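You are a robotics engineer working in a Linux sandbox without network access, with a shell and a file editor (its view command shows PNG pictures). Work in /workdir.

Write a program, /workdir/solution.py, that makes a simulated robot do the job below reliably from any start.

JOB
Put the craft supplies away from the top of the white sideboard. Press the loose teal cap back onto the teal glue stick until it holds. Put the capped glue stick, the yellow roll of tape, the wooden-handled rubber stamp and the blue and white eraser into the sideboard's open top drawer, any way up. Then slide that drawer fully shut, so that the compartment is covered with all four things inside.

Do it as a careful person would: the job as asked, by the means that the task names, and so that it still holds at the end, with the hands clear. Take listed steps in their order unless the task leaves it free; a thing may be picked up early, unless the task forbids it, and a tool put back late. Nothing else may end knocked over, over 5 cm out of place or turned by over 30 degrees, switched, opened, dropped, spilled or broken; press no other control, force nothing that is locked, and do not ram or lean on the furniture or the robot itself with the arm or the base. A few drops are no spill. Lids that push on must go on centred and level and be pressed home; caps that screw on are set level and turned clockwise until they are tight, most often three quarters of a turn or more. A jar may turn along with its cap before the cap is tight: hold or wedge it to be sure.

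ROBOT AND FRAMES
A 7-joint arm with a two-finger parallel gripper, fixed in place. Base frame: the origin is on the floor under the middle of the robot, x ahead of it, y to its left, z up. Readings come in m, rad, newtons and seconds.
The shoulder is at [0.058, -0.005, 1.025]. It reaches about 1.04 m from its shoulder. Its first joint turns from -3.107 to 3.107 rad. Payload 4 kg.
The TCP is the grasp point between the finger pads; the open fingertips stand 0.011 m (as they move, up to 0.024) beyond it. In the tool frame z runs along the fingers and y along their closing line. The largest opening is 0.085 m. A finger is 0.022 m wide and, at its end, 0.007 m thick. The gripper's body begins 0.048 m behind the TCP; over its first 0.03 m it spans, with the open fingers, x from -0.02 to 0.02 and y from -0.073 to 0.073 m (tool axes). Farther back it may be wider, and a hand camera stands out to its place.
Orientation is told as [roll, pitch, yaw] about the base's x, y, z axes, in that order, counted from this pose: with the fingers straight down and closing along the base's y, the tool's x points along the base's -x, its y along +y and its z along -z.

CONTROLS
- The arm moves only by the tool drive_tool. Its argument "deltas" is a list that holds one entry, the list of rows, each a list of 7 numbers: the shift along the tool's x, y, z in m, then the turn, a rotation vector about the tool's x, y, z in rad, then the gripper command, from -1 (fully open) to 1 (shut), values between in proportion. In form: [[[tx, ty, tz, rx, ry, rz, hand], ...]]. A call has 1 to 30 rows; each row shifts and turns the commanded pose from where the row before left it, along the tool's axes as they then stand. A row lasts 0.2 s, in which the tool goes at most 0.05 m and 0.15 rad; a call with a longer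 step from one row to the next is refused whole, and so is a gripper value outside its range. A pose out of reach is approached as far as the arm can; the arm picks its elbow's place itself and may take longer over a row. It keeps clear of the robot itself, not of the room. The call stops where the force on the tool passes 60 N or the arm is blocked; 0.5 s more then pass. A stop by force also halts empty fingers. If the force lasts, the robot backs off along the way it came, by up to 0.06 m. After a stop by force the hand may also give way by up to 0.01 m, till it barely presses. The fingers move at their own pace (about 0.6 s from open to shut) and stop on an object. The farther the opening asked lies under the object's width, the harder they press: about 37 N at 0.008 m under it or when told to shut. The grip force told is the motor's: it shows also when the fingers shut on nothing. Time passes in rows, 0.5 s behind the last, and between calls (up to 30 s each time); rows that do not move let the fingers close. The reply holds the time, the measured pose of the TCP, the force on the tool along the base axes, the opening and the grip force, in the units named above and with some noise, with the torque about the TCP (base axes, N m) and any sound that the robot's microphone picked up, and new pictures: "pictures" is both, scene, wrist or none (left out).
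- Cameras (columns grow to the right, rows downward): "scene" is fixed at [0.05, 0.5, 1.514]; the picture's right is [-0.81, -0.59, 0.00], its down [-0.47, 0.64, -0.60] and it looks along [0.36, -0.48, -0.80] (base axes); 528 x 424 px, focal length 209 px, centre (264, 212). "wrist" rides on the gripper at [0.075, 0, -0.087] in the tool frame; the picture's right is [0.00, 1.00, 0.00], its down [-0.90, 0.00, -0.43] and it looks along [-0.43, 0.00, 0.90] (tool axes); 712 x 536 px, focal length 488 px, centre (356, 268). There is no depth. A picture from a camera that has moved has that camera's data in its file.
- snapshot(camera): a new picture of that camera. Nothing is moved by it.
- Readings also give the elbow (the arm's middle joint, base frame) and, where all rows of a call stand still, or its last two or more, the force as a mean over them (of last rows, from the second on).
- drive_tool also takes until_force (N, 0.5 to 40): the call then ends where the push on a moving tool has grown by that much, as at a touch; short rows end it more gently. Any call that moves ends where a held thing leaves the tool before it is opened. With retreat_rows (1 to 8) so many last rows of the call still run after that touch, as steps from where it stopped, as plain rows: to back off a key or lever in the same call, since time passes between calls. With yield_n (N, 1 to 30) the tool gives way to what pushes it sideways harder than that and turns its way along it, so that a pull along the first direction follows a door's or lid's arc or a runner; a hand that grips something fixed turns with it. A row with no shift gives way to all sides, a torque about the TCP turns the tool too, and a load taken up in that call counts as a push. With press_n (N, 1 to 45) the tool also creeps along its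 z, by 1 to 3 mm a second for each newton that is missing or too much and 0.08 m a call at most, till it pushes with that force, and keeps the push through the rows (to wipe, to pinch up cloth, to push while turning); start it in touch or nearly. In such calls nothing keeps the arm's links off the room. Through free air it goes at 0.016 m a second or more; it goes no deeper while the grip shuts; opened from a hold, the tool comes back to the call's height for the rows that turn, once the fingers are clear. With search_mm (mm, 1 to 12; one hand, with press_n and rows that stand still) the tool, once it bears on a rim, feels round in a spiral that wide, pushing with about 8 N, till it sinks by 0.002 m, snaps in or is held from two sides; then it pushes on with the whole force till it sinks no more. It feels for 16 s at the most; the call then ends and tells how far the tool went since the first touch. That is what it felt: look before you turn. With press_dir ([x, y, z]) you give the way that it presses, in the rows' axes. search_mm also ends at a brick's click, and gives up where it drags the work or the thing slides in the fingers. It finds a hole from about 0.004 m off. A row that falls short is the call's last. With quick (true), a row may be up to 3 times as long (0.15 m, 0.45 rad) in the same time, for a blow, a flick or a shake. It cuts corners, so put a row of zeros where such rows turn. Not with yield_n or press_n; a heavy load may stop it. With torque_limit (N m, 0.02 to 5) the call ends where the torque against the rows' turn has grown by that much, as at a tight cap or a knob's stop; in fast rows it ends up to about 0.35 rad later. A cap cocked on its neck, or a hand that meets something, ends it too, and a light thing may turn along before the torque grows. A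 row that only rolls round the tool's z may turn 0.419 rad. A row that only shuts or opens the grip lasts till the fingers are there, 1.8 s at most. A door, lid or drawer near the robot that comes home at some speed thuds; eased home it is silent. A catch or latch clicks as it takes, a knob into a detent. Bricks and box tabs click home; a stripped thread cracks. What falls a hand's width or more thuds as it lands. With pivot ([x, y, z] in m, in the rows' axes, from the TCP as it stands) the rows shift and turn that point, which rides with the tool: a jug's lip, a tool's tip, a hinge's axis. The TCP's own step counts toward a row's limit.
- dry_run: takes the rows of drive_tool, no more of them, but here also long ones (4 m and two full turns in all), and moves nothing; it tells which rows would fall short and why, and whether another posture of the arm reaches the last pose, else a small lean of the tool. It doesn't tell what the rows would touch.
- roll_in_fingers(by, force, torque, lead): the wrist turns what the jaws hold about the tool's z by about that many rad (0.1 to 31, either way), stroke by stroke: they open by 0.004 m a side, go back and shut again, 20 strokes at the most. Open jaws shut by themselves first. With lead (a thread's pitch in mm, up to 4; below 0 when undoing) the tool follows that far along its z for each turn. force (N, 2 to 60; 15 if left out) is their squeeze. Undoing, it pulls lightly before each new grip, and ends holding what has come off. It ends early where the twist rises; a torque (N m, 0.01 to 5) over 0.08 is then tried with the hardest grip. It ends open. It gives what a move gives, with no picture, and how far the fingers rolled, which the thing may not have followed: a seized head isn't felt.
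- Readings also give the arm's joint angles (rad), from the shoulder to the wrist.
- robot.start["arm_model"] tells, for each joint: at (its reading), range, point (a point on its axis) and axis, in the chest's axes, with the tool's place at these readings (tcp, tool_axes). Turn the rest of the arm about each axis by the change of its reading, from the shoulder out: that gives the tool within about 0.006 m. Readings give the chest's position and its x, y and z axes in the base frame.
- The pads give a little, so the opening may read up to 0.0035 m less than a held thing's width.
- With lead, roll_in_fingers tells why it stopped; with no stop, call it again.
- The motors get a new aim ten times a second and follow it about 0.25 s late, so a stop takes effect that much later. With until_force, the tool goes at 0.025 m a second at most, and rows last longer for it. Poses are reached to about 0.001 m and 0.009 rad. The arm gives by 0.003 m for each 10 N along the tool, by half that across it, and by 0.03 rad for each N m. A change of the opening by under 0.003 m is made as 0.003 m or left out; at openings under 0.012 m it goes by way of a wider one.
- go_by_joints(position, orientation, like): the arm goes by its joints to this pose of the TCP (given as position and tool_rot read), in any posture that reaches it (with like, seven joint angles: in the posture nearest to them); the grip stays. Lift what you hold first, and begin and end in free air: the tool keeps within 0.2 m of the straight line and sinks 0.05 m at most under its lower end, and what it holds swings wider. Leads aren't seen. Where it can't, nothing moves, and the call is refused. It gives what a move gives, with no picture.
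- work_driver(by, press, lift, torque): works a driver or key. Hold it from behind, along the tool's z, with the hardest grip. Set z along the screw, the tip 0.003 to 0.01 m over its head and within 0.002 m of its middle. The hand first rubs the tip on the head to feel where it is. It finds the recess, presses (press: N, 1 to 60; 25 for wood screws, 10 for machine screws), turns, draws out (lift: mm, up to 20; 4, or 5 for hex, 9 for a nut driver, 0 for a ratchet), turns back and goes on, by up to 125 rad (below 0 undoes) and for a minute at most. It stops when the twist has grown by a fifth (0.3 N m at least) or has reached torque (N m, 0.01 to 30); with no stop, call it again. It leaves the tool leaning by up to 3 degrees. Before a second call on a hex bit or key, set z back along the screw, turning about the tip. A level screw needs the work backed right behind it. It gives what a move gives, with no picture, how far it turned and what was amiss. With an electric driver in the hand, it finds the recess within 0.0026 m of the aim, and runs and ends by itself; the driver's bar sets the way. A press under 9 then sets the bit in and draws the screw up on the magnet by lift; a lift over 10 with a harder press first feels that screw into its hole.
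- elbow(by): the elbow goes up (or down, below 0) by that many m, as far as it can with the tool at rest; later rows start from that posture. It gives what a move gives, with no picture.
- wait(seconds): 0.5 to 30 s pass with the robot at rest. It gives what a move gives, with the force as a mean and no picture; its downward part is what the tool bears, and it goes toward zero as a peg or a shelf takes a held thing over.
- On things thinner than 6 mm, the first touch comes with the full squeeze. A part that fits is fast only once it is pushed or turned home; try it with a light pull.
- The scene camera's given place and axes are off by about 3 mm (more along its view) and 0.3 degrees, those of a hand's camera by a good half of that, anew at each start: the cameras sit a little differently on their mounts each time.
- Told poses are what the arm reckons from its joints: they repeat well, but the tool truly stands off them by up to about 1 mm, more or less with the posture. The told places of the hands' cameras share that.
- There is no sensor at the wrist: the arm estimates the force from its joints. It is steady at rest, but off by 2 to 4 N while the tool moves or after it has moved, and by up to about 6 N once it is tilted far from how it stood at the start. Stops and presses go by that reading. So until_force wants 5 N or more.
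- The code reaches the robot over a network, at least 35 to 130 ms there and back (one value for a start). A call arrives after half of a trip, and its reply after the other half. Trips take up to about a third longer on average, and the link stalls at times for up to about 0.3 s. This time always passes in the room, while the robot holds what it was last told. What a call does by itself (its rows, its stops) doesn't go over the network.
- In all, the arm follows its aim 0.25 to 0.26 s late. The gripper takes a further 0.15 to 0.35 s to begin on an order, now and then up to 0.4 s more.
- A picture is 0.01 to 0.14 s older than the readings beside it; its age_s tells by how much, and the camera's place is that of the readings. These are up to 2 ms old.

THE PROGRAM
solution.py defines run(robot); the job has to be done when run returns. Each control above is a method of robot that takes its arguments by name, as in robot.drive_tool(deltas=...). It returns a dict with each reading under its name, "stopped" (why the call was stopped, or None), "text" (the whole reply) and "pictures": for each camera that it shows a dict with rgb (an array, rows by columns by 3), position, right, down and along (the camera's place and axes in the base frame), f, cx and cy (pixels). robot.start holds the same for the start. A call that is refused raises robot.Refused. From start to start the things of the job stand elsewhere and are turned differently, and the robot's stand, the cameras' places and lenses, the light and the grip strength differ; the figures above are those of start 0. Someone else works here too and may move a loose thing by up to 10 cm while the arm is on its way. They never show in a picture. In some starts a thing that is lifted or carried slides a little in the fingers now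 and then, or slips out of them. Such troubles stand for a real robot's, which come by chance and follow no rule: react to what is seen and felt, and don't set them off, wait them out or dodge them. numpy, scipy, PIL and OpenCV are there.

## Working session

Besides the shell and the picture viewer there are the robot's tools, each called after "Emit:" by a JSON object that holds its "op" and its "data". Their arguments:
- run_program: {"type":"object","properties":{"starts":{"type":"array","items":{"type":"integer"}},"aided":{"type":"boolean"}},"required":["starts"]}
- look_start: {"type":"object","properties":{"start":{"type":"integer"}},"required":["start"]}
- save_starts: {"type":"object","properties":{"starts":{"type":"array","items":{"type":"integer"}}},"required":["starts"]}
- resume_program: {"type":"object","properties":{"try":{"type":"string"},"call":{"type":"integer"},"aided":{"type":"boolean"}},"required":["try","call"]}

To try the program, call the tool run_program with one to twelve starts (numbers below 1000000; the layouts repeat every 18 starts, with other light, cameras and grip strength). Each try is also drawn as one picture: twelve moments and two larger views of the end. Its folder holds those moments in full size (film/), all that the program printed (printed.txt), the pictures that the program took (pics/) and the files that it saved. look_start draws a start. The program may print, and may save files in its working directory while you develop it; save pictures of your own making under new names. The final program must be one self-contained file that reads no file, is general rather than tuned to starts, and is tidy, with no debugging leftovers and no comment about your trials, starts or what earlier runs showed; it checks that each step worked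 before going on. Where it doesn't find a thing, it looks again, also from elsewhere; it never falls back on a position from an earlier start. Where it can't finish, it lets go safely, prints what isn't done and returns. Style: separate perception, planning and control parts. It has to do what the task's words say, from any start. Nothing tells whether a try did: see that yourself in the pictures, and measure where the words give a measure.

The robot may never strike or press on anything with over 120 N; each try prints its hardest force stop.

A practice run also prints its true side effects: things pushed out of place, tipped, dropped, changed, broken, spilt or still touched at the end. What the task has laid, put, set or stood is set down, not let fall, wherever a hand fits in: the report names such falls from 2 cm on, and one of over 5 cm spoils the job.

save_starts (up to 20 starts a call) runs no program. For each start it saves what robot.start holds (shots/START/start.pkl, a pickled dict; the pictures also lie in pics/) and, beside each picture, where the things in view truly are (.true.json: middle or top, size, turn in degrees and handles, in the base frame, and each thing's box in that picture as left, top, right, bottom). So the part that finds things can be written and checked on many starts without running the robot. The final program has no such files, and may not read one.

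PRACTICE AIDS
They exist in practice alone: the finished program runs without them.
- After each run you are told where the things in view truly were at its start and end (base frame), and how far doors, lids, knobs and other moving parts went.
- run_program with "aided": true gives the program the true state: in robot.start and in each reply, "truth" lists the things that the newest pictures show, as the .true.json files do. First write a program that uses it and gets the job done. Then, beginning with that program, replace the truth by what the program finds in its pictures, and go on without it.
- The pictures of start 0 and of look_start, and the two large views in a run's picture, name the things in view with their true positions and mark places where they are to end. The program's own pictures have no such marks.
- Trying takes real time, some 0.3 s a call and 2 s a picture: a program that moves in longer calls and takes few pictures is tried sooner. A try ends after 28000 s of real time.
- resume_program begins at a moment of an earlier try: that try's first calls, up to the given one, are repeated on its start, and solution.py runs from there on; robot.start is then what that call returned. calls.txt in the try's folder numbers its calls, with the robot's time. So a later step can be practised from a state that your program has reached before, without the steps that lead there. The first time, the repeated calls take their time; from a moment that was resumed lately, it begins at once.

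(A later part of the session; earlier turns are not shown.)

```bash
cd /workdir && ls && wc -l src/*.py && cat src/a_head.py src/b_models.py
```

```text
__pycache__
build.py
collect.py
dev.py
dump.py
dump2.py
ev.sh
explib.py
lib.py
logsheet.py
meas.py
pics
pics.py
runs
sheet.py
short.sh
shots
solution.py
src
start0
t1.py
t2.py
t3.py
t4.py
t5.py
t6.py
t_coarse.py
trace.txt
truthlib.py
v
x_peck.py
   94 src/a_head.py
  182 src/b_models.py
  124 src/c_view.py
  112 src/d_board.py
  161 src/e_find.py
   47 src/f_rims.py
  231 src/g_plan.py
   98 src/h_arm.py
  319 src/i_job.py
   54 src/z_dev.py
 1422 total
"""Cap the glue stick, put the craft supplies into the open drawer and slide it shut.

The file has five parts: geometry and models, perception, planning, control, and the job.
Lengths are in metres and angles in radians, in the robot's base frame unless noted.
"""
import copy
import itertools
from dataclasses import dataclass

import cv2
import numpy as np
from scipy.ndimage import distance_transform_edt, map_coordinates
from scipy.optimize import minimize
from scipy.spatial.transform import Rotation

# ======================================================================================
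# Geometry and models
# ======================================================================================

UP = np.array([0.0, 0.0, 1.0])
FINGERS_DOWN = np.diag([1.0, -1.0, -1.0])


class Trouble(Exception):
    """A step could not be done."""


def turn(axis, angle):
    """Rotation matrix about axis 0, 1 or 2."""
    i, j = (axis + 1) % 3, (axis + 2) % 3
    matrix = np.eye(3)
    matrix[i, i] = matrix[j, j] = np.cos(angle)
    matrix[j, i], matrix[i, j] = np.sin(angle), -np.sin(angle)
    return matrix


def wrap(angle):
    return (angle + np.pi) % (2 * np.pi) - np.pi


def ramp(value, zero, one):
    return np.clip((value - zero) / (one - zero), 0.0, 1.0)


def attitude(yaw, pitch, roll=0.0):
    """Tool axes. Yaw is the side that the camera is on; pitch leans the fingers that way."""
    return turn(2, yaw) @ turn(1, -pitch) @ turn(0, roll) @ FINGERS_DOWN


def attitude_angles(axes):
    yaw, pitch, roll = Rotation.from_matrix(axes @ FINGERS_DOWN).as_euler("ZYX")
    return np.array([yaw, -pitch, roll])


@dataclass
class Pose:
    """A frame: its origin p, and its axes as the columns of R."""
    p: np.ndarray
    R: np.ndarray

    def outer(self, points):
        return np.asarray(points) @ self.R.T + self.p

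    def inner(self, points):
        return (np.asarray(points) - self.p) @ self.R

    def shifted(self, by):
        return Pose(self.p + by, self.R)

    def __matmul__(self, other):
        return Pose(self.outer(other.p), self.R @ other.R)

    def inverse(self):
        return Pose(-self.p @ self.R, self.R.T)


def corners(low, high):
    return np.array(list(itertools.product(*zip(low, high))), float)


def ring(radius, z, count=28):
    angle = np.arange(count) * 2 * np.pi / count
    return np.c_[radius * np.cos(angle), radius * np.sin(angle), np.full(count, z)]


def lathe(*profile):
    """Points of a round convex body, from (radius, height) pairs."""
    return np.vstack([ring(radius, z) for radius, z in profile])


def box_distance(points, low, high):
    """Signed distance from points to a box."""
    beyond = np.maximum(np.subtract(low, points), np.subtract(points, high))
    return np.linalg.norm(np.maximum(beyond, 0), axis=-1) + np.minimum(beyond.max(-1), 0)


def arc(radius, z, count=72):
    """A level circle as an edge: its points and its tangents."""
    points = ring(radius, z, count)
    return points, np.cross(UP, points) / radius


def line(start, end, count):
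    """A straight edge: its points and its tangents."""
    step = np.subtract(end, start)
    return np.linspace(start, end, count), np.tile(step / np.linalg.norm(step), (count, 1))


def joined(*edges):
    return tuple(np.vstack(part) for part in zip(*edges))


@dataclass
class Grip:
    """Where a thing may be taken: a point, the closing lines through it, and the width there."""
    point: tuple
    lines: np.ndarray
    width: float
    depth: float = 0.011    # how far up the pads the point should lie
    cost: float = 0.0


@dataclass(eq=False)
class Kind:
    """A kind of thing. Its frame has z up and the origin under its middle when it stands."""
    name: str
    colour: str
    parts: list             # convex bodies as (points, has the colour)
    stances: list           # ways to rest, as (rotation, period of its look about the vertical)
    grips: list
    round: bool = False

    def __post_init__(self):
        self.points = np.vstack([points for points, _ in self.parts])
        self.low, self.high = self.points.min(0), self.points.max(0)
        self.middle = (self.low + self.high) / 2
        painted = np.vstack([points for points, coloured in self.parts if coloured])
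        self.spot = (painted.min(0) + painted.max(0)) / 2
        self.span = float(np.linalg.norm(np.ptp(painted, axis=0)))

    def resting(self, stance, x, y, yaw, level):
        """Pose on a surface at that level, with the coloured part over (x, y)."""
        axes = turn(2, yaw) @ self.stances[stance][0]
        origin = np.array([x, y, 0.0]) - axes @ self.spot
        origin[2] = level - (self.points @ axes[2]).min()
        return Pose(origin, axes)


@dataclass(eq=False)
class Thing:
    kind: Kind
    pose: Pose
    likeness: float = 0.0

    @property
    def middle(self):
        return self.pose.outer(self.kind.middle)

    @property
    def foot(self):
        return float(self.pose.outer(self.kind.points)[:, 2].min())

    @property
    def upright(self):
        return self.pose.R[2, 2] > 0.9

    def distance(self, points):
        local = self.pose.inner(points)
        if self.kind.round:
            local = np.c_[np.hypot(*local[:, :2].T), np.zeros(len(local)), local[:, 2]]
            return box_distance(local, self.kind.low, self.kind.high)
        return np.min([box_distance(local, part.min(0), part.max(0)) for part, _ in self.kind.parts], axis=0)


X_LINE, Y_LINE, Z_LINE = np.eye(3)[:, None]
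ANY_LINE = ring(1.0, 0.0, 36)[:18]
STANDING, ON_SIDE = np.eye(3), turn(0, np.pi / 2)
CAP_RADIUS, CAP_HEIGHT = 0.013, 0.024
GLUE_TOP, NECK_TOP, CAP_HOME = 0.0835, 0.076, 0.0665     # heights above the stick's foot
STICK_BODY = [(lathe((0.0118, 0.0), (0.0118, 0.0135)), False),
              (lathe((0.0125, 0.0135), (0.0125, 0.0615)), True),
              (lathe((0.0125, 0.0615), (0.0125, 0.066)), False)]

STICK_RIMS = [(0.0125, 0.0615), (0.0125, 0.0655), (0.0107, 0.066), (0.0106, 0.0757), (0.0088, 0.0825)]
CAP_RIMS = [(CAP_RADIUS, 0.0), (CAP_RADIUS, CAP_HEIGHT)]

CAP = Kind("cap", "teal", [(lathe((CAP_RADIUS, 0.0), (CAP_RADIUS, CAP_HEIGHT)), True)],
           [(STANDING, 0), (ON_SIDE, np.pi)], [Grip((0, 0, 0.013), ANY_LINE, 0.026)], round=True)
OPEN_STICK = Kind("open glue stick", "teal",
                  STICK_BODY + [(lathe((0.0107, 0.066), (0.0107, NECK_TOP), (0.009, GLUE_TOP)), False)],
                  [(STANDING, 0), (ON_SIDE, np.pi)], [Grip((0, 0, 0.05), ANY_LINE, 0.025)], round=True)
STICK = Kind("glue stick", "teal",
             STICK_BODY + [(lathe((CAP_RADIUS, CAP_HOME), (CAP_RADIUS, CAP_HOME + CAP_HEIGHT)), True)],
             [(STANDING, 0), (ON_SIDE, 2 * np.pi)],
             [Grip((0, 0, 0.07), ANY_LINE, 0.026, 0.016, 0.3), Grip((0, 0, 0.045), ANY_LINE, 0.025, 0.016)],
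             round=True)
TAPE = Kind("tape", "yellow",
            [(lathe((0.0205, 0.0), (0.0205, 0.015)), True),
             (ring(0.0148, 0.0), False), (ring(0.0148, 0.015), False)],
            [(STANDING, 0), (ON_SIDE, np.pi)],
            [Grip((0, 0, 0.008), ANY_LINE, 0.041, 0.02), Grip((0, 0, 0.0075), Z_LINE, 0.015, 0.012, 0.5)],
            round=True)
STAMP = Kind("stamp", "wood",
             [(corners((-0.031, -0.0125, 0.0), (0.031, 0.0125, 0.003)), False),
              (corners((-0.031, -0.0135, 0.003), (0.031, 0.0135, 0.018)), True),
              (lathe((0.0085, 0.018), (0.007, 0.04)), True),
              (lathe((0.007, 0.04), (0.0135, 0.051), (0.016, 0.061), (0.0145, 0.069), (0.009, 0.0755),
                     (0.002, 0.078)), True)],
             [(STANDING, np.pi), (turn(0, 1.52), 2 * np.pi), (turn(1, 1.9), 2 * np.pi)],
             [Grip((0, 0, 0.061), ANY_LINE, 0.032, 0.02)])
ERASER = Kind("eraser", "blue",
              [(corners((-0.031, -0.011, 0.0), (0.01, 0.011, 0.012)), True),
               (corners((0.01, -0.011, 0.0), (0.031, 0.011, 0.012)), False)],
              [(STANDING, np.pi), (ON_SIDE, np.pi)],
              [Grip((-0.003, 0, 0.006), Y_LINE, 0.022, 0.02), Grip((0, 0, 0.006), Z_LINE, 0.012, 0.02),
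               Grip((0, 0, 0.006), X_LINE, 0.062, 0.02, 0.8)])


@dataclass
class Sideboard:
    """The frame lies on the floor under the top's front edge, on the drawer's middle line,
    with x into the sideboard. The drawer stands out by `opening`."""
    frame: Pose
    opening: float

    TOP, DEPTH, HALF_LENGTH, FACE = 0.8, 0.45, 0.745, 0.012
    FLOOR, HALF_FLOOR, RAIL = 0.576, 0.202, (0.222, 0.725)
    PANEL_TOP, PANEL_FOOT, HALF_PANEL, PANEL_THICKNESS = 0.777, 0.55, 0.243, 0.018
    DOOR_KNOBS = ((-0.005, -0.276, 0.66), (-0.005, 0.276, 0.66))

    @classmethod
    def at(cls, heading, x, y, opening):
        """From its heading and the robot's place (x, y) in the sideboard's own frame."""
        axes = turn(2, heading)
        return cls(Pose(-axes @ [x, y, 0.0], axes), opening)

    @property
    def numbers(self):
        return np.array([self.heading, *self.frame.inner(np.zeros(3))[:2], self.opening])

    @property
    def heading(self):
        return float(np.arctan2(self.frame.R[1, 0], self.frame.R[0, 0]))

    @property
    def panel(self):
        """x of the outer face of the drawer's front panel."""
        return self.FACE - self.opening

    def over_top(self, points, margin=0.0):
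        x, y, _ = self.frame.inner(points).T
        return (x > margin) & (x < self.DEPTH - margin) & (np.abs(y) < self.HALF_LENGTH - margin)

    def over_drawer(self, points, margin=0.0):
        x, y, _ = self.frame.inner(points).T
        return (x > self.panel + 0.03 + margin) & (x < 0.12) & (np.abs(y) < self.HALF_FLOOR - margin)


def fingertip(opening):
    """How far the fingertips stand beyond the TCP."""
    return -0.033 + np.sqrt(0.057 ** 2 - (opening / 2 - 0.0063) ** 2)


def finger_boxes(opening):
    """Pads and their linkages in the tool frame, as (low, high) corners."""
    tip, half = fingertip(opening), opening / 2
    right = [((-0.011, half, tip - 0.038), (0.011, half + 0.007, tip)),
             ((-0.013, half + 0.004, tip - 0.06), (0.013, half + 0.018, tip - 0.018)),
             ((-0.02, half * 0.5, -0.075), (0.02, max(half + 0.03, 0.06), tip - 0.045))]
    return right + [((a[0], -b[1], a[2]), (b[0], -a[1], b[2])) for a, b in right]


HAND_BOXES = [((-0.036, -0.042, -0.3), (0.036, 0.042, -0.055)),      # body and wrist
              ((0.04, -0.016, -0.13), (0.098, 0.016, -0.078)),       # camera
              ((0.035, -0.047, -0.176), (0.075, 0.047, -0.146)),
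              ((-0.06, -0.018, -0.12), (-0.035, 0.018, -0.07))]
```

```bash
cd /workdir && cat src/h_arm.py src/i_job.py
```

```text
# ======================================================================================
# Control
# ======================================================================================

class Stopped(Trouble):
    """A move did not run to its end."""


class Arm:
    """Drives the tool through poses, and keeps track of the pose that it was last told."""
    FAST, CAREFUL, SLOW = 0.04, 0.022, 0.008    # step of one row

    def __init__(self, robot):
        self.robot, self.reading = robot, robot.start
        self.aim, self.asked, self.heard = self.pose, WIDE_OPEN, ""
        self.reach = Reach(np.add(robot.start["chest position"], robot.start["arm_model"]["point"][1]))
        self.mount = self.pose.inverse() @ self.view().camera

    @property
    def pose(self):
        angles = Rotation.from_euler("xyz", self.reading["tool_rot"])
        return Pose(np.array(self.reading["position"], float), angles.as_matrix() @ np.diag([-1.0, 1.0, -1.0]))

    @property
    def width(self):
        return float(self.reading["grip_width"])

    @property
    def force(self):
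        return np.array(self.reading.get("mean force", self.reading["wrist_force"]), float)

    def view(self, camera="wrist", held=None):
        """The newest picture of a camera, with the fingers and what they hold marked as in the way."""
        covers = [corners(*box) for box in finger_boxes(self.width)]
        covers += [held.pose.outer(held.kind.points)] if held else []
        return View(self.reading["pictures"][camera], [self.pose.outer(body) for body in covers])

    def rows(self, poses):
        hand = float(np.clip(1 - 2 * self.asked / WIDE_OPEN, -1, 1))
        steps = [before.inverse() @ after for before, after in zip([self.aim] + poses, poses)]
        return [[*step.p.tolist(), *Rotation.from_matrix(step.R).as_rotvec().tolist(), hand] for step in steps]

    def drive(self, poses, rest=0, pictures="none", **limits):
        """Goes through the poses and rests for some rows. Tells why it was stopped, if it was."""
        poses = poses + [poses[-1] if poses else self.aim] * rest
        while poses:
            batch, poses = poses[:30], poses[30:]
            self.reading = self.robot.drive_tool(deltas=[self.rows(batch)],
                                                 pictures="none" if poses else pictures, **limits)
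            self.heard += str(self.reading.get("heard") or "")
            self.aim = self.pose if self.reading["stopped"] else batch[-1]
            if self.reading["stopped"]:
                return self.reading["stopped"]
        return None

    def go(self, *stops, step=FAST, pictures="none"):
        """Goes through free air by straight lines, and makes sure that it has arrived."""
        for _ in range(3):
            why = self.drive(self.reach.through([self.aim, *stops], step), 2, pictures)
            if why:
                raise Stopped(why)
            miss = self.pose.inverse() @ stops[-1]
            if np.linalg.norm(miss.p) < 0.003 and Rotation.from_matrix(miss.R).magnitude() < 0.02:
                return
            self.aim, stops = self.pose, stops[-1:]
        if np.linalg.norm(miss.p) > 0.008:
            raise Stopped("the arm fell short of a pose")

    def look(self, held=None):
        self.drive([], 1, "wrist")
        return self.view(held=held)

    def can_do(self, stops):
        """Whether the arm could go through these poses."""
        way = self.reach.through([self.aim, *stops], 0.05)
        way = way[::-max(1, int(np.ceil(len(way) / 28)))][::-1]
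        try:
            return not self.robot.dry_run(deltas=[self.rows(way)]).get("would fall short")
        except self.robot.Refused:
            return False

    def set_fingers(self, opening, pictures="none"):
        self.asked = opening
        self.drive([], 5, pictures)

    def feel(self, by, force):
        """Moves slowly by a shift until something resists. Tells whether something did."""
        return bool(self.drive(self.reach.between(self.aim, self.aim.shifted(by), 0.005), until_force=force))

    def unwind(self, goal):
        """Leaves the start pose: swings clear of the robot's own mast, then turns the hand outward."""
        bearing, joint = self.reach.bearing(self.aim.p), self.reading["joint angles"][6]
        axis, angle = Pose(self.reach.shoulder, np.eye(3)), np.clip(bearing, -0.9, 0.9) - bearing
        shares = np.linspace(0, 1, int(np.ceil(abs(angle) / 0.08)) + 1)[1:]
        self.drive([Pose(axis.p, turn(2, angle * share)) @ axis.inverse() @ self.aim for share in shares])
        self.drive(self.reach.between(self.aim, goal, self.FAST, joint + wrap(self.reach.swing(self.aim) - joint)))


# ======================================================================================
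# The job
# ======================================================================================

class Job:
    TRIES = 2

    def __init__(self, robot):
        self.arm = Arm(robot)
        self.reach = self.arm.reach
        self.board, self.clutter = None, []
        self.things = {}                # where each kind was last seen or put
        self.held, self.held_width = None, 0.0      # what is in the fingers, in the tool frame
        self.capped = self.shut = False

    # ---- Looking ---------------------------------------------------------------------

    @property
    def kinds(self):
        return ([STICK] if self.capped else [CAP, OPEN_STICK]) + [TAPE, STAMP, ERASER]

    @property
    def surroundings(self):
        return Surroundings(self.board, self.clutter, list(self.things.values()))

    def stowed(self, kind):
        return kind in self.things and self.things[kind].foot < self.board.TOP - 0.1

    def viewpoint(self, x, y, z, distance, pitch):
        return viewpoint(self.board.frame.outer([x, y, z]), self.board.heading, distance, pitch, self.arm.mount, self.reach)

    def look_from(self, pose):
        self.travel(pose, pictures="wrist")
        return self.arm.view(held=self.held)

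    def find_sideboard(self):
        """Guesses its place from all pictures so far and checks the guess from above the drawer."""
        views = [self.arm.view("scene"), self.arm.view()]
        for attempt, aside in enumerate((0, 0, 0.7, -0.7, 0, 1.4, -1.4, 0)):
            self.board = guess_sideboard(views)[0]
            pose = self.viewpoint(-0.1, 0, 0.75, 0.5, 0.55)
            bearing = np.clip(self.reach.bearing(pose.p) + aside, -1.7, 1.7)
            radius = np.clip(np.hypot(*(pose.p - self.reach.shoulder)[:2]), 0.33, 0.45 if aside else 0.55)
            pose = Pose(self.reach.shoulder + turn(2, bearing) @ [radius, 0, pose.p[2] - self.reach.shoulder[2]],
                        turn(2, aside) @ pose.R)
            try:
                if attempt == 0:
                    self.arm.unwind(pose)
                self.arm.go(pose, pictures="wrist")
                views.append(self.arm.view())
            except Stopped:
                views.append(self.arm.look())
            self.board, plainness = max((fit_sideboard(views[2:], guess) for guess in guess_sideboard(views)[:3]),
                                        key=lambda fit: fit[1])
            if plainness > 0.35:
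                return views[-1]
        raise Trouble("the sideboard and its open drawer were not found")

    def survey(self, drawer_view=None, shift=0.0):
        """Looks over the whole top, and finds what is on it."""
        board = self.board
        sides = np.array([0.15, -0.08, -0.31]) + shift
        if board.frame.inner(self.arm.pose.p)[1] < sides[1]:
            sides = sides[::-1]
        views = [self.look_from(self.viewpoint(0.13, y, board.TOP, 0.43, 0.75 - 2 * abs(shift))) for y in sides]
        if drawer_view:
            views.append(drawer_view)
            board = self.board = fit_sideboard(views, board)[0]

        def on_top(point):
            return board.over_top(point, -0.02)

        wanted = [kind for kind in self.kinds if not self.stowed(kind) and not (self.held and self.held.kind is kind)]
        found = find_cap_and_stick(views, board.TOP, on_top) if CAP in wanted and OPEN_STICK in wanted else []
        found += [find(views, kind, board.TOP, on_top, found) for kind in wanted if kind not in [t.kind for t in found]]
        found = [thing for thing in found if thing]
        self.things = {kind: thing for kind, thing in self.things.items() if kind not in wanted}
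        self.things.update({thing.kind: thing for thing in found})
        if drawer_view:
            self.clutter = [
                Clutter(views, board, (0.012, -0.74, board.TOP), (0.442, 0.74, board.TOP + 0.22), found, back=0.28),
                Clutter(views, board, (board.panel + 0.03, -0.2, board.FLOOR), (0, 0.2, board.FLOOR + 0.07), [])]

    def inspect_drawer(self, side=0.0):
        """Looks into the drawer and notes what is in it."""
        board = self.board
        views = [self.look_from(self.viewpoint(x, y + side, board.FLOOR, 0.46, pitch))
                 for x, y, pitch in ((-0.1, 0.07, 0.45), (-0.06, -0.07, 0.6))]
        for view in views:
            fill_hull(view.clear, view.project(board.frame.outer(corners((0, -0.4, board.TOP), (0.3, 0.4, board.TOP)))), 0)
        for kind in self.kinds:
            if self.stowed(kind) or kind not in self.things and not (self.held and self.held.kind is kind):
                self.things.pop(kind, None)
                thing = find(views, kind, board.FLOOR, board.over_drawer, self.things.values())
                if thing:
                    self.things[kind] = thing

    def locate(self, kind):
        """A thing's place; one that is missing is sought on the top and in the drawer, from several sides."""
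        for look in (self.survey, self.inspect_drawer, lambda: self.survey(shift=0.12),
                     lambda: self.survey(shift=-0.1), lambda: self.inspect_drawer(0.06)):
            if kind not in self.things:
                look()
        if kind not in self.things:
            raise Missing(f"the {kind.name} was not found")
        return self.things[kind]

    def refresh(self, views, wanted):
        """Finds again in close views what lies nearby, since things may have been moved.
        Gives the wanted kind, if these views show it."""
        for kind in sorted(self.things, key=lambda other: other is not wanted):
            old, level = self.things[kind], self.things[kind].foot
            others = [thing for thing in self.things.values() if thing is not old]
            if any(view.camera.inner(old.middle)[2] < 0.35 for view in views):
                new = find(views, kind, level, lambda point: np.linalg.norm(point - old.middle) < 0.13, others)
                if new and (kind is wanted or new.likeness > 0.62 and np.linalg.norm(new.middle - old.middle) > 0.01):
                    self.things[kind] = new
                elif kind is wanted:
                    del self.things[kind]
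        return self.things.get(wanted)

    # ---- Moving things ---------------------------------------------------------------

    def route(self, goal):
        points = hand_points(max(self.arm.width, self.arm.asked), self.held)
        return plan_route(self.arm.aim, goal, points, self.reach, self.surroundings, bool(self.held))[1:]

    def travel(self, goal, pictures="none"):
        try:
            self.arm.go(*self.route(goal), step=Arm.CAREFUL if self.held else Arm.FAST, pictures=pictures)
        finally:
            self.check_hold()

    def check_hold(self):
        if self.held and self.arm.width < min(0.5 * self.held_width, 0.009):
            name, self.held = self.held.kind.name, None
            self.arm.asked = WIDE_OPEN
            raise Trouble(f"the {name} slipped out of the fingers")

    def pick(self, kind, purpose=lambda pose: 0.0):
        """Takes a thing, after a close look at it. The fingers end shut on it, at its place."""
        arm, thing = self.arm, self.locate(kind)
        arm.asked = WIDE_OPEN
        for _ in range(4):
            grasps = plan_grasps(thing, self.reach, self.surroundings, purpose)
            grasp = next((g for g in grasps if arm.can_do(self.route(g.hover) + [g.pose])), None)
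            if not grasp:
                raise Trouble(f"the {kind.name} is out of reach")
            if np.linalg.norm(grasp.hover.p - arm.pose.p) < 0.012 and thing.likeness > 1:
                break
            before, thing = thing, self.refresh([self.look_from(grasp.hover)], kind)
            if not thing:
                raise Trouble(f"the {kind.name} is not where it was")
            if np.linalg.norm(thing.middle - before.middle) < 0.012:
                break
        else:
            raise Trouble(f"the {kind.name} was not seen twice at one place")
        grasps = plan_grasps(thing, self.reach, self.surroundings,
                             lambda pose: purpose(pose) + 0.3 * np.linalg.norm(pose.R - grasp.pose.R))
        grasp = grasps[0] if grasps else grasp
        arm.asked = grasp.opening
        arm.go(grasp.hover, step=Arm.CAREFUL)
        near = grasp.pose.shifted(0.25 * (grasp.hover.p - grasp.pose.p))
        arm.go(near, step=Arm.CAREFUL)
        if arm.feel(grasp.pose.p - near.p, 8) and np.linalg.norm(arm.pose.p - grasp.pose.p) > 0.004:
            del self.things[kind]
            raise Trouble(f"the fingers met something on their way to the {kind.name}")
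        arm.set_fingers(0.0, "wrist")
        del self.things[kind]
        if not -0.006 < arm.width - grasp.width < 0.004:
            raise Trouble(f"the fingers did not close on the {kind.name} as they should")
        in_hand = arm.pose.inverse() @ thing.pose
        off_middle = (arm.pose.inner(thing.middle) - grasp.pose.inner(thing.middle) * [0, 1, 0])[1]
        self.held, self.held_width = Thing(kind, in_hand.shifted([0, -off_middle, 0])), arm.width

    def set_down(self, spots, tilts=(0.0,)):
        """Lowers the held thing onto the best of the spots until it rests, and lets go."""
        arm = self.arm
        poses = plan_set_downs(self.held, self.held_width, arm.aim, spots, self.reach, self.surroundings, tilts)
        pose = next((p for p in poses if arm.can_do(self.route(p))), None)
        if not pose:
            raise Trouble(f"there is no room to put the {self.held.kind.name} down")
        self.travel(pose.shifted(0.03 * UP))
        for _ in range(3):
            height = arm.pose.p[2]
            arm.feel(UP * (pose.p[2] - 0.012 - height), 6)
            self.check_hold()
            if arm.pose.p[2] < pose.p[2] + 0.004 or height - arm.pose.p[2] < 0.002:
                break
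        self.let_go()

    def let_go(self):
        arm = self.arm
        if self.held:
            self.things[self.held.kind] = Thing(self.held.kind, arm.pose @ self.held.pose)
        self.held, arm.aim = None, arm.pose
        arm.set_fingers(min(arm.width + 0.02, WIDE_OPEN))
        rise = max(self.board.TOP + 0.11 - arm.pose.p[2], 0.07)
        arm.drive(self.reach.between(arm.aim, arm.aim.shifted(0.04 * UP), Arm.SLOW))
        arm.go(arm.aim.shifted((rise - 0.04) * UP))

    def stow(self, kind):
        if not self.held:
            self.locate(kind)
            if self.stowed(kind):
                return
            self.pick(kind)
        self.set_down(drawer_spots(self.board), (0.0, -0.15) if self.held.kind.high[2] < 0.03 else (0.0,))

    # ---- The cap ---------------------------------------------------------------------

    def measure_stick(self, tool):
        """The middle of the stick's neck rim, from two close views with the tool turned so."""
        arm, rough = self.arm, self.things[OPEN_STICK]
        over = Pose(rough.pose.outer([0, 0, GLUE_TOP + 0.014]) - tool @ self.held.pose.p, tool)
        back = 0.025 * np.cross(tool[:, 1], UP)
        sides = np.array([0.045, -0.045]) * (1 if (arm.pose.p - over.p) @ tool[:, 1] > 0 else -1)
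        views = [self.look_from(over.shifted(back + side * tool[:, 1])) for side in sides]
        rim = neck_rim(views, rough.pose)
        if rim is None:
            del self.things[OPEN_STICK]
        else:
            rough.pose = Pose(np.array([*rim[:2], rough.pose.p[2]]), np.eye(3))
        return rim

    def cap_stick(self):
        arm, stick = self.arm, self.locate(OPEN_STICK)

        def over_stick(pose):
            _, pitch, _ = attitude_angles(pose.R)
            there = Pose(stick.pose.p + (GLUE_TOP + 0.04) * UP, attitude(self.reach.bearing(stick.pose.p), pitch))
            return self.reach.strain(there) + 6 * (pitch - 0.35) ** 2

        self.pick(CAP, over_stick)
        gripped, at_grip = View(arm.reading["pictures"]["wrist"]), arm.pose
        standing, _ = fit_rims(gripped, CAP_RIMS, at_grip @ self.held.pose, 0.005)
        self.held.pose = at_grip.inverse() @ standing
        _, pitch, roll = attitude_angles(at_grip.R)
        for attempt in range(7):
            tool = attitude(self.reach.bearing(self.locate(OPEN_STICK).pose.p), pitch, roll)
            rim = self.measure_stick(tool)
            if rim is None:
                continue
            level = rim[2] - NECK_TOP
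            top = standing.outer([0, 0, CAP_HEIGHT])
            top = gripped.at_level(gripped.project(top), level + CAP_HEIGHT)[0]
            foot = at_grip.inner(top - CAP_HEIGHT * UP)
            if self.seat_cap(tool, foot, rim):
                break
        else:
            raise Trouble("the cap would not go onto the stick")
        self.press_cap(foot, rim)

    def seat_cap(self, tool, foot, rim):
        arm = self.arm
        self.travel(Pose(rim + 0.024 * UP - tool @ foot, tool))
        for height in (0.018, 0.012, 0.007, 0.002, -0.004):
            miss = (rim + height * UP) - arm.pose.outer(foot)
            arm.drive([arm.aim.shifted(miss * [0.5, 0.5, 1] * share) for share in (0.5, 1.0)], 1)
            _say("miss", height, np.round(tool.T[1] @ (arm.pose.outer(foot) - rim) * 1e3, 2), np.round(np.cross(UP, tool.T[1]) @ (arm.pose.outer(foot) - rim) * 1e3, 2), np.round((arm.pose.outer(foot) - rim)[2] * 1e3, 2))
            self.check_hold()
        if arm.pose.outer(foot)[2] < rim[2] - 0.0022:
            return True
        arm.drive(self.reach.between(arm.aim, arm.aim.shifted(0.025 * UP), Arm.SLOW))
        return False

    def press_cap(self, foot, rim):
        arm = self.arm
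        arm.heard = ""
        arm.feel(-0.03 * UP, 18)
        tool = arm.pose
        arm.drive(self.reach.between(arm.aim, arm.aim.shifted(0.02 * UP), Arm.SLOW))
        self.held = Thing(STICK, tool.inverse() @ self.things.pop(OPEN_STICK).pose)
        self.capped = True

    # ---- The drawer ------------------------------------------------------------------

    def shut_drawer(self):
        arm, board = self.arm, self.board
        arm.asked = 0.0
        way = next((w for w in plan_pushes(board, self.reach) if arm.can_do(self.route(w[0]) + w[1:])), None)
        if not way:
            raise Trouble("the drawer's front is out of reach")
        self.travel(way[0])
        arm.drive(self.reach.through(way[:-1], Arm.SLOW))
        met = arm.feel(way[-1].p - arm.aim.p + 0.02 * board.frame.R[:, 0], 15)
        left = (way[-1].p - arm.pose.p) @ board.frame.R[:, 0]
        self.shut = met and left < 0.008
        arm.go(arm.aim.shifted(-0.06 * board.frame.R[:, 0]), step=Arm.CAREFUL)
        arm.go(arm.aim.shifted(0.2 * UP))

    # ---- All of it -------------------------------------------------------------------

    def persist(self, step, *arguments):
        for attempt in range(self.TRIES):
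            try:
                return step(*arguments)
            except Trouble as trouble:
                print(f"Trying again: {trouble}.")
                self.let_go()
        raise Trouble("gave up")

    def run(self):
        self.survey(self.find_sideboard())
        self.persist(self.cap_stick)
        for kind in self.kinds:
            self.persist(self.stow, kind)
        self.inspect_drawer()
        self.shut_drawer()


class Missing(Trouble):
    """A thing is nowhere to be seen."""


def run(robot):
    Job(robot).run()
```

```bash
cd /workdir && cat src/g_plan.py src/f_rims.py
```

```text
# ======================================================================================
# Planning
# ======================================================================================

WIDE_OPEN = 0.085
HAND_LENGTH, WRIST_REACH = 0.3095, (0.27, 0.722)
PITCHES = np.arange(-0.25, 0.91, 0.1)
TIP_CLEARANCE = 0.003


def skin(low, high, spacing):
    """Points on the faces of a box."""
    counts = np.ceil(np.subtract(high, low) / spacing).astype(int) + 1
    grid = np.indices(counts).reshape(3, -1).T
    grid = grid[((grid == 0) | (grid == counts - 1)).any(1)]
    return np.add(low, grid / (counts - 1) * np.subtract(high, low))


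def hand_points(opening, held=None):
    """Points on the hand, and on a thing that it holds, in the tool frame."""
    bodies = [skin(*box, 0.014) for box in finger_boxes(opening)] + [skin(*box, 0.03) for box in HAND_BOXES]
    return np.vstack(bodies + ([held.pose.outer(held.kind.points)[::2]] if held else []))


class Reach:
    """What the arm can do, judged from its shoulder."""

    def __init__(self, shoulder):
        self.shoulder = shoulder

    def bearing(self, point):
        return float(np.arctan2(point[1] - self.shoulder[1], point[0] - self.shoulder[0]))

    def swing(self, pose):
        """How far the camera is turned from the arm's outer side."""
        return float(wrap(attitude_angles(pose.R)[0] - self.bearing(pose.p)))

    def strain(self, *poses):
        """0 for easy poses, rising toward the arm's limits, infinite beyond them."""
        worst = 0.0
        for pose in poses:
            wrist = pose.p - HAND_LENGTH * pose.R[:, 2] - self.shoulder
            stretch = np.linalg.norm(wrist)
            swing = abs(wrap(np.arctan2(pose.R[1, 0], pose.R[0, 0]) - self.bearing(pose.p)))
            if not WRIST_REACH[0] < stretch < WRIST_REACH[1] or swing > 2.3 or np.hypot(*wrist[:2]) < 0.18:
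                return np.inf
            worst = max(worst, 0.25 * swing ** 2 + 1.5 * ramp(stretch, 0.69, 0.722) + ramp(stretch, 0.33, 0.27))
        return worst

    def between(self, start, goal, step, swing=None):
        """Poses along a straight line; the hand turns the way that keeps its wrist off its limit."""
        first, last = attitude_angles(start.R), attitude_angles(goal.R)
        bearing = self.bearing(start.p)
        first[0] = bearing + (self.swing(start) if swing is None else swing)
        last[0] = bearing + wrap(self.bearing(goal.p) - bearing) + self.swing(goal)
        turning = np.abs(last - first).sum() / min(3.5 * step + 0.02, 0.135)
        count = max(1, int(np.ceil(max(np.linalg.norm(goal.p - start.p) / step, turning))))
        return [Pose(start.p + (goal.p - start.p) * share, attitude(*(first + (last - first) * share)))
                for share in np.arange(1, count + 1) / count]

    def through(self, stops, step):
        return [pose for a, b in zip(stops, stops[1:]) for pose in self.between(a, b, step)]


class Surroundings:
    """Everything that the hand has to keep clear of."""

    def __init__(self, board, clutter, things):
        self.board, self.clutter, self.things = board, clutter, things
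        front, (rail, rail_top) = board.panel, board.RAIL
        self.body = ((0, -board.HALF_LENGTH, 0), (board.DEPTH, board.HALF_LENGTH, board.TOP))
        self.drawer = [((front, -board.HALF_PANEL, board.PANEL_FOOT), (front + 0.03, board.HALF_PANEL, board.PANEL_TOP)),
                       ((front, board.HALF_FLOOR, board.PANEL_FOOT), (0, rail + 0.01, rail_top + 0.01)),
                       ((front, -rail - 0.01, board.PANEL_FOOT), (0, -board.HALF_FLOOR, rail_top + 0.01))]
        # Lamps, jars and the like stand along the back of the top and at its ends, and may overhang.
        self.unseen = [((0.36, -1, 0), (1, 1, 1.1)), ((0, -1, 1.0), (1, -0.54, 1.3)), ((0, 0.4, 0), (1, 1, 1.1))]

    def crowding(self, poses, points, spare=None):
        """0 where points of the tool frame keep a good gap along these poses; about 10 at a touch."""
        def closeness(distances, gap):
            return max(0.0, 1 - float(distances.min()) / gap) ** 2

        world = np.vstack([pose.outer(points) for pose in poses])
        local = self.board.frame.inner(world)
        lift = [0, 0, 0.025 if local[:, 2].min() > self.board.TOP - 0.004 else 0.0]
        cost = 10 * closeness(box_distance(local + lift, *self.body), 0.025)
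        cost += sum(10 * closeness(box_distance(local, *box), 0.025) for box in self.drawer)
        cost += sum(2 * closeness(box_distance(local, *box), 0.04) for box in self.unseen)
        high = world[:, 2] > self.board.TOP + 0.055
        cost += sum(4 * closeness(clutter.distance(world) + 0.008 * high, 0.02) for clutter in self.clutter)
        for thing in self.things:
            near = world[np.abs(world - thing.middle).max(1) < 0.08]
            if thing is not spare and len(near):
                cost += 10 * closeness(thing.distance(near), 0.016)
        return cost


def cheapest(choices, more_cost, count=6):
    """The best few of (cost, choice) pairs, once a dearer, never negative cost is added."""
    best = []
    for cost, choice in sorted(choices, key=lambda pair: pair[0]):
        if cost == np.inf or len(best) == count and cost >= best[-1][0]:
            break
        best = sorted(best + [(cost + more_cost(choice), choice)], key=lambda pair: pair[0])[:count]
    return [choice for cost, choice in best if cost < np.inf]


@dataclass
class Grasp:
    pose: Pose
    width: float
    opening: float

    @property
    def hover(self):
        return self.pose.shifted(0.065 * UP - 0.045 * self.pose.R[:, 2])


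def grasp_pose(point, level, yaw, pitch, grip):
    """The tool pose whose pads hold a point well without touching the surface below."""
    axes, tip = attitude(yaw, pitch), fingertip(grip.width)
    lowest = level + TIP_CLEARANCE + tip * np.cos(pitch) + 0.011 * abs(np.sin(pitch))
    height = max(point[2] + (tip - grip.depth) * np.cos(pitch), lowest)
    pad = np.array([(x, 0, tip - z) for x in np.linspace(-0.011, 0.011, 23) for z in np.linspace(0, 0.037, 38)]) @ axes.T
    level_with = np.exp(-((pad[:, 2] + height - point[2]) / 0.002) ** 2) + 1e-12
    return Pose(np.array([*(point[:2] - level_with @ pad[:, :2] / level_with.sum()), height]), axes)


def plan_grasps(thing, reach, surroundings, purpose=lambda pose: 0.0):
    """Good ways to take a thing. `purpose` tells what a grasp costs for what is to follow."""
    choices, level = [], thing.foot
    for grip in thing.kind.grips:
        point, lines = thing.pose.outer(grip.point), grip.lines @ thing.pose.R.T
        slopes = np.abs(lines[:, 2])
        for closing in lines[slopes <= min(slopes.min() + 0.05, 0.35)]:
            for side, pitch in itertools.product((-1, 1), PITCHES):
                yaw = np.arctan2(closing[1], closing[0]) + side * np.pi / 2
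                pose = grasp_pose(point, level, yaw, pitch, grip)
                for spare, tight in ((0.026, 0.0), (0.014, 0.6)):
                    grasp = Grasp(pose, grip.width, min(grip.width + spare, WIDE_OPEN))
                    choices.append((grip.cost + tight + 3 * (pitch - 0.3) ** 2 + reach.strain(pose, grasp.hover)
                                    + purpose(pose), grasp))

    def crowding(grasp):
        way = [grasp.hover] + reach.between(grasp.hover, grasp.pose, 0.02)
        knock = max(0.0, 1 - thing.distance(grasp.pose.outer(PALM)).min() / 0.008)
        return surroundings.crowding(way, hand_points(grasp.opening), thing) + 10 * knock
    return cheapest(choices, crowding)


PALM = skin((-0.02, -0.02, -0.05), (0.02, 0.02, -0.048), 0.005)


def plan_set_downs(held, width, tool, spots, reach, surroundings, tilts=(0.0,)):
    """Good tool poses at which a held thing just rests on one of the (point, cost) spots."""
    _, pitch, _ = attitude_angles(tool.R)
    body, choices = held.pose.outer(held.kind.points), []
    pads = np.vstack([corners(*box) for box in finger_boxes(width)])
    for yaw, tilt in itertools.product(np.arange(24) * np.pi / 12, tilts):
        if PITCHES[0] - 0.2 <= pitch + tilt <= PITCHES[-1] + 0.1:
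            axes = attitude(yaw, pitch + tilt)
            under = axes @ held.middle
            under[2] = min((body @ axes[2]).min(), (pads @ axes[2]).min())
            for point, cost in spots:
                pose = Pose(point - under, axes)
                choices.append((cost + 8 * abs(tilt - tilts[0]) + reach.strain(pose), pose))
    points = hand_points(min(width + 0.02, WIDE_OPEN), held)

    def crowding(pose):
        drop = max(surroundings.board.TOP + 0.03 - pose.p[2], 0.06)
        way = [pose.shifted(UP * height) for height in np.arange(0.002, drop + 0.02, 0.02)]
        return surroundings.crowding(way, points) + reach.strain(way[-1]) - min(reach.strain(way[-1]), 1.0)
    return cheapest(choices, crowding)


def drawer_spots(board):
    xs, ys = np.arange(board.panel + 0.09, -0.03, 0.02), np.arange(-0.16, 0.161, 0.02)
    return [(board.frame.outer([x, y, board.FLOOR]), 30 * (x - board.panel / 2 - 0.03) ** 2 + 3 * y ** 2)
            for x in xs for y in ys]


def plan_route(start, goal, points, reach, surroundings, carrying):
    """Stops from start to goal: up, across and down. A held thing goes low, and over the top
    or the drawer all the way."""
    board, routes = surroundings.board, []
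    a, b = board.frame.inner([start.p, goal.p])
    for height in board.TOP + np.arange(0.025 if carrying else 0.06, 0.3, 0.02):
        first, last = (pose.shifted(UP * max(0.0, height - pose.outer(points)[:, 2].min())) for pose in (start, goal))
        stops = [start, first, last, goal]
        if carrying and a[0] > 0.03 > b[0]:
            crossing = a[1] + (b[1] - a[1]) * (a[0] - 0.03) / (a[0] - b[0])
            if abs(crossing) > 0.15:
                via = board.frame.outer([0.03, np.clip(crossing, -0.15, 0.15), max(first.p[2], last.p[2])])
                stops.insert(2, Pose(via, reach.between(first, last, 1.0)[0].R))
        routes.append((6 * (height - board.TOP), stops))

    def crowding(stops):
        way = reach.through(stops[1:-1], 0.02)
        return surroundings.crowding(way, points) + min(reach.strain(*way), 20.0)
    return cheapest(routes, crowding, 1)[0]


def viewpoint(target, heading, distance, pitch, mount, reach):
    """A tool pose from which the wrist camera, mounted so, looks at a point."""
    choices = []
    for more_pitch, more_distance, share in itertools.product((0, 0.1, 0.2, 0.3, -0.1, -0.2), (0, -0.04), (0.5, 1.0)):
        axes = attitude(heading + share * wrap(reach.bearing(target) - heading), pitch + more_pitch)
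        pose = Pose(target - axes @ (mount.R[:, 2] * (distance + more_distance) + mount.p), axes)
        stretch = np.linalg.norm(pose.p - HAND_LENGTH * axes[:, 2] - reach.shoulder)
        choices.append((abs(more_pitch) - 3 * more_distance + 0.2 * share + 30 * max(0, stretch - 0.69), pose))
    return min(choices, key=lambda pair: pair[0])[1]


def plan_pushes(board, reach):
    """Ways to push the drawer shut with the fingertips, as lists of tool poses from just before
    its front panel to home. The hand leans more as it nears the top's edge."""
    def pose(x, y, yaw, pitch):
        axes = attitude(board.heading + yaw, pitch)
        pads = np.vstack([corners(*box) for box in finger_boxes(0.0)[::3]]) @ axes.T
        front = (pads @ board.frame.R[:, 0]).max()
        return Pose(board.frame.outer([x - front, y, 0.735]) - axes[:, 2] * [0, 0, fingertip(0.0)], axes)

    choices = []
    for y, yaw, pitch in itertools.product((0, -0.05, 0.05, -0.1, 0.1, -0.16, 0.16), (0, -0.3, 0.3), (0.3, 0.2, 0.4)):
        way = [pose(board.panel - 0.02, y, yaw, pitch)]
        way += [pose(x, y, yaw, np.interp(x, (-0.24, -0.07), (pitch, 0.7)))
                for x in np.arange(board.FACE, board.panel, -0.03)[::-1]]
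        choices.append((4 * abs(y) + abs(yaw) + abs(pitch - 0.3) + min(reach.strain(*way), 50.0), way))
    return cheapest(choices, lambda way: 0.0, 12)


def open_rims(view, rims, pose):
    """Those parts of a round thing's rims, given as (radius, height), that a view can see."""
    eye, edges = pose.inner(view.camera.p), []
    for radius, z in rims:
        points, tangents = arc(radius, z)
        free = view.shows(pose.outer(points))
        for wide, above in rims:
            if above > z:
                passing = points + (eye - points) * (above - z) / (eye[2] - z)
                free &= np.hypot(*passing[:, :2].T) > wide + 0.0003
        edges.append((points[free], tangents[free]))
    return joined(*edges)


def fit_rims(view, rims, pose, reach):
    """Shifts an upright round thing on its level until its rims lie on the view's edges.
    Gives its pose and how plainly they show."""
    def shift(by):
        return pose.shifted([*by, 0.0])

    edge = open_rims(view, rims, pose)
    if len(edge[0]) < 30:
        return pose, 0.0
    steps = np.arange(-reach, reach + 1e-9, 0.0005)
    pose = shift(max(itertools.product(steps, steps), key=lambda by: view.sharpness(edge, shift(by), 1.4, 0.04)[0].sum()))
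    edge = open_rims(view, rims, pose)
    if len(edge[0]) < 30:
        return pose, 0.0
    score, by = climb(lambda by: view.sharpness(edge, shift(by), 1.0, 0.04)[0].mean(), np.zeros(2), 0.0003)
    return shift(by), score


def neck_rim(views, near):
    """The middle of an upright open stick's neck rim, where the sight lines of close views cross.
    None if they do not show it near the pose given."""
    squares, eyes = [], [view.camera.p for view in views]
    for view in views:
        pose, plainness = fit_rims(view, STICK_RIMS, near, 0.008)
        if plainness < 0.33:
            return None
        ray = pose.outer([0, 0, NECK_TOP]) - view.camera.p
        squares.append(np.eye(3) - np.outer(ray, ray) / (ray @ ray))
    rim = np.linalg.solve(sum(squares), sum(square @ eye for square, eye in zip(squares, eyes)))
    apart = max(np.linalg.norm(square @ (rim - eye)) for square, eye in zip(squares, eyes))
    return rim if apart < 0.0006 and abs(rim[2] - near.p[2] - NECK_TOP) < 0.008 else None
```

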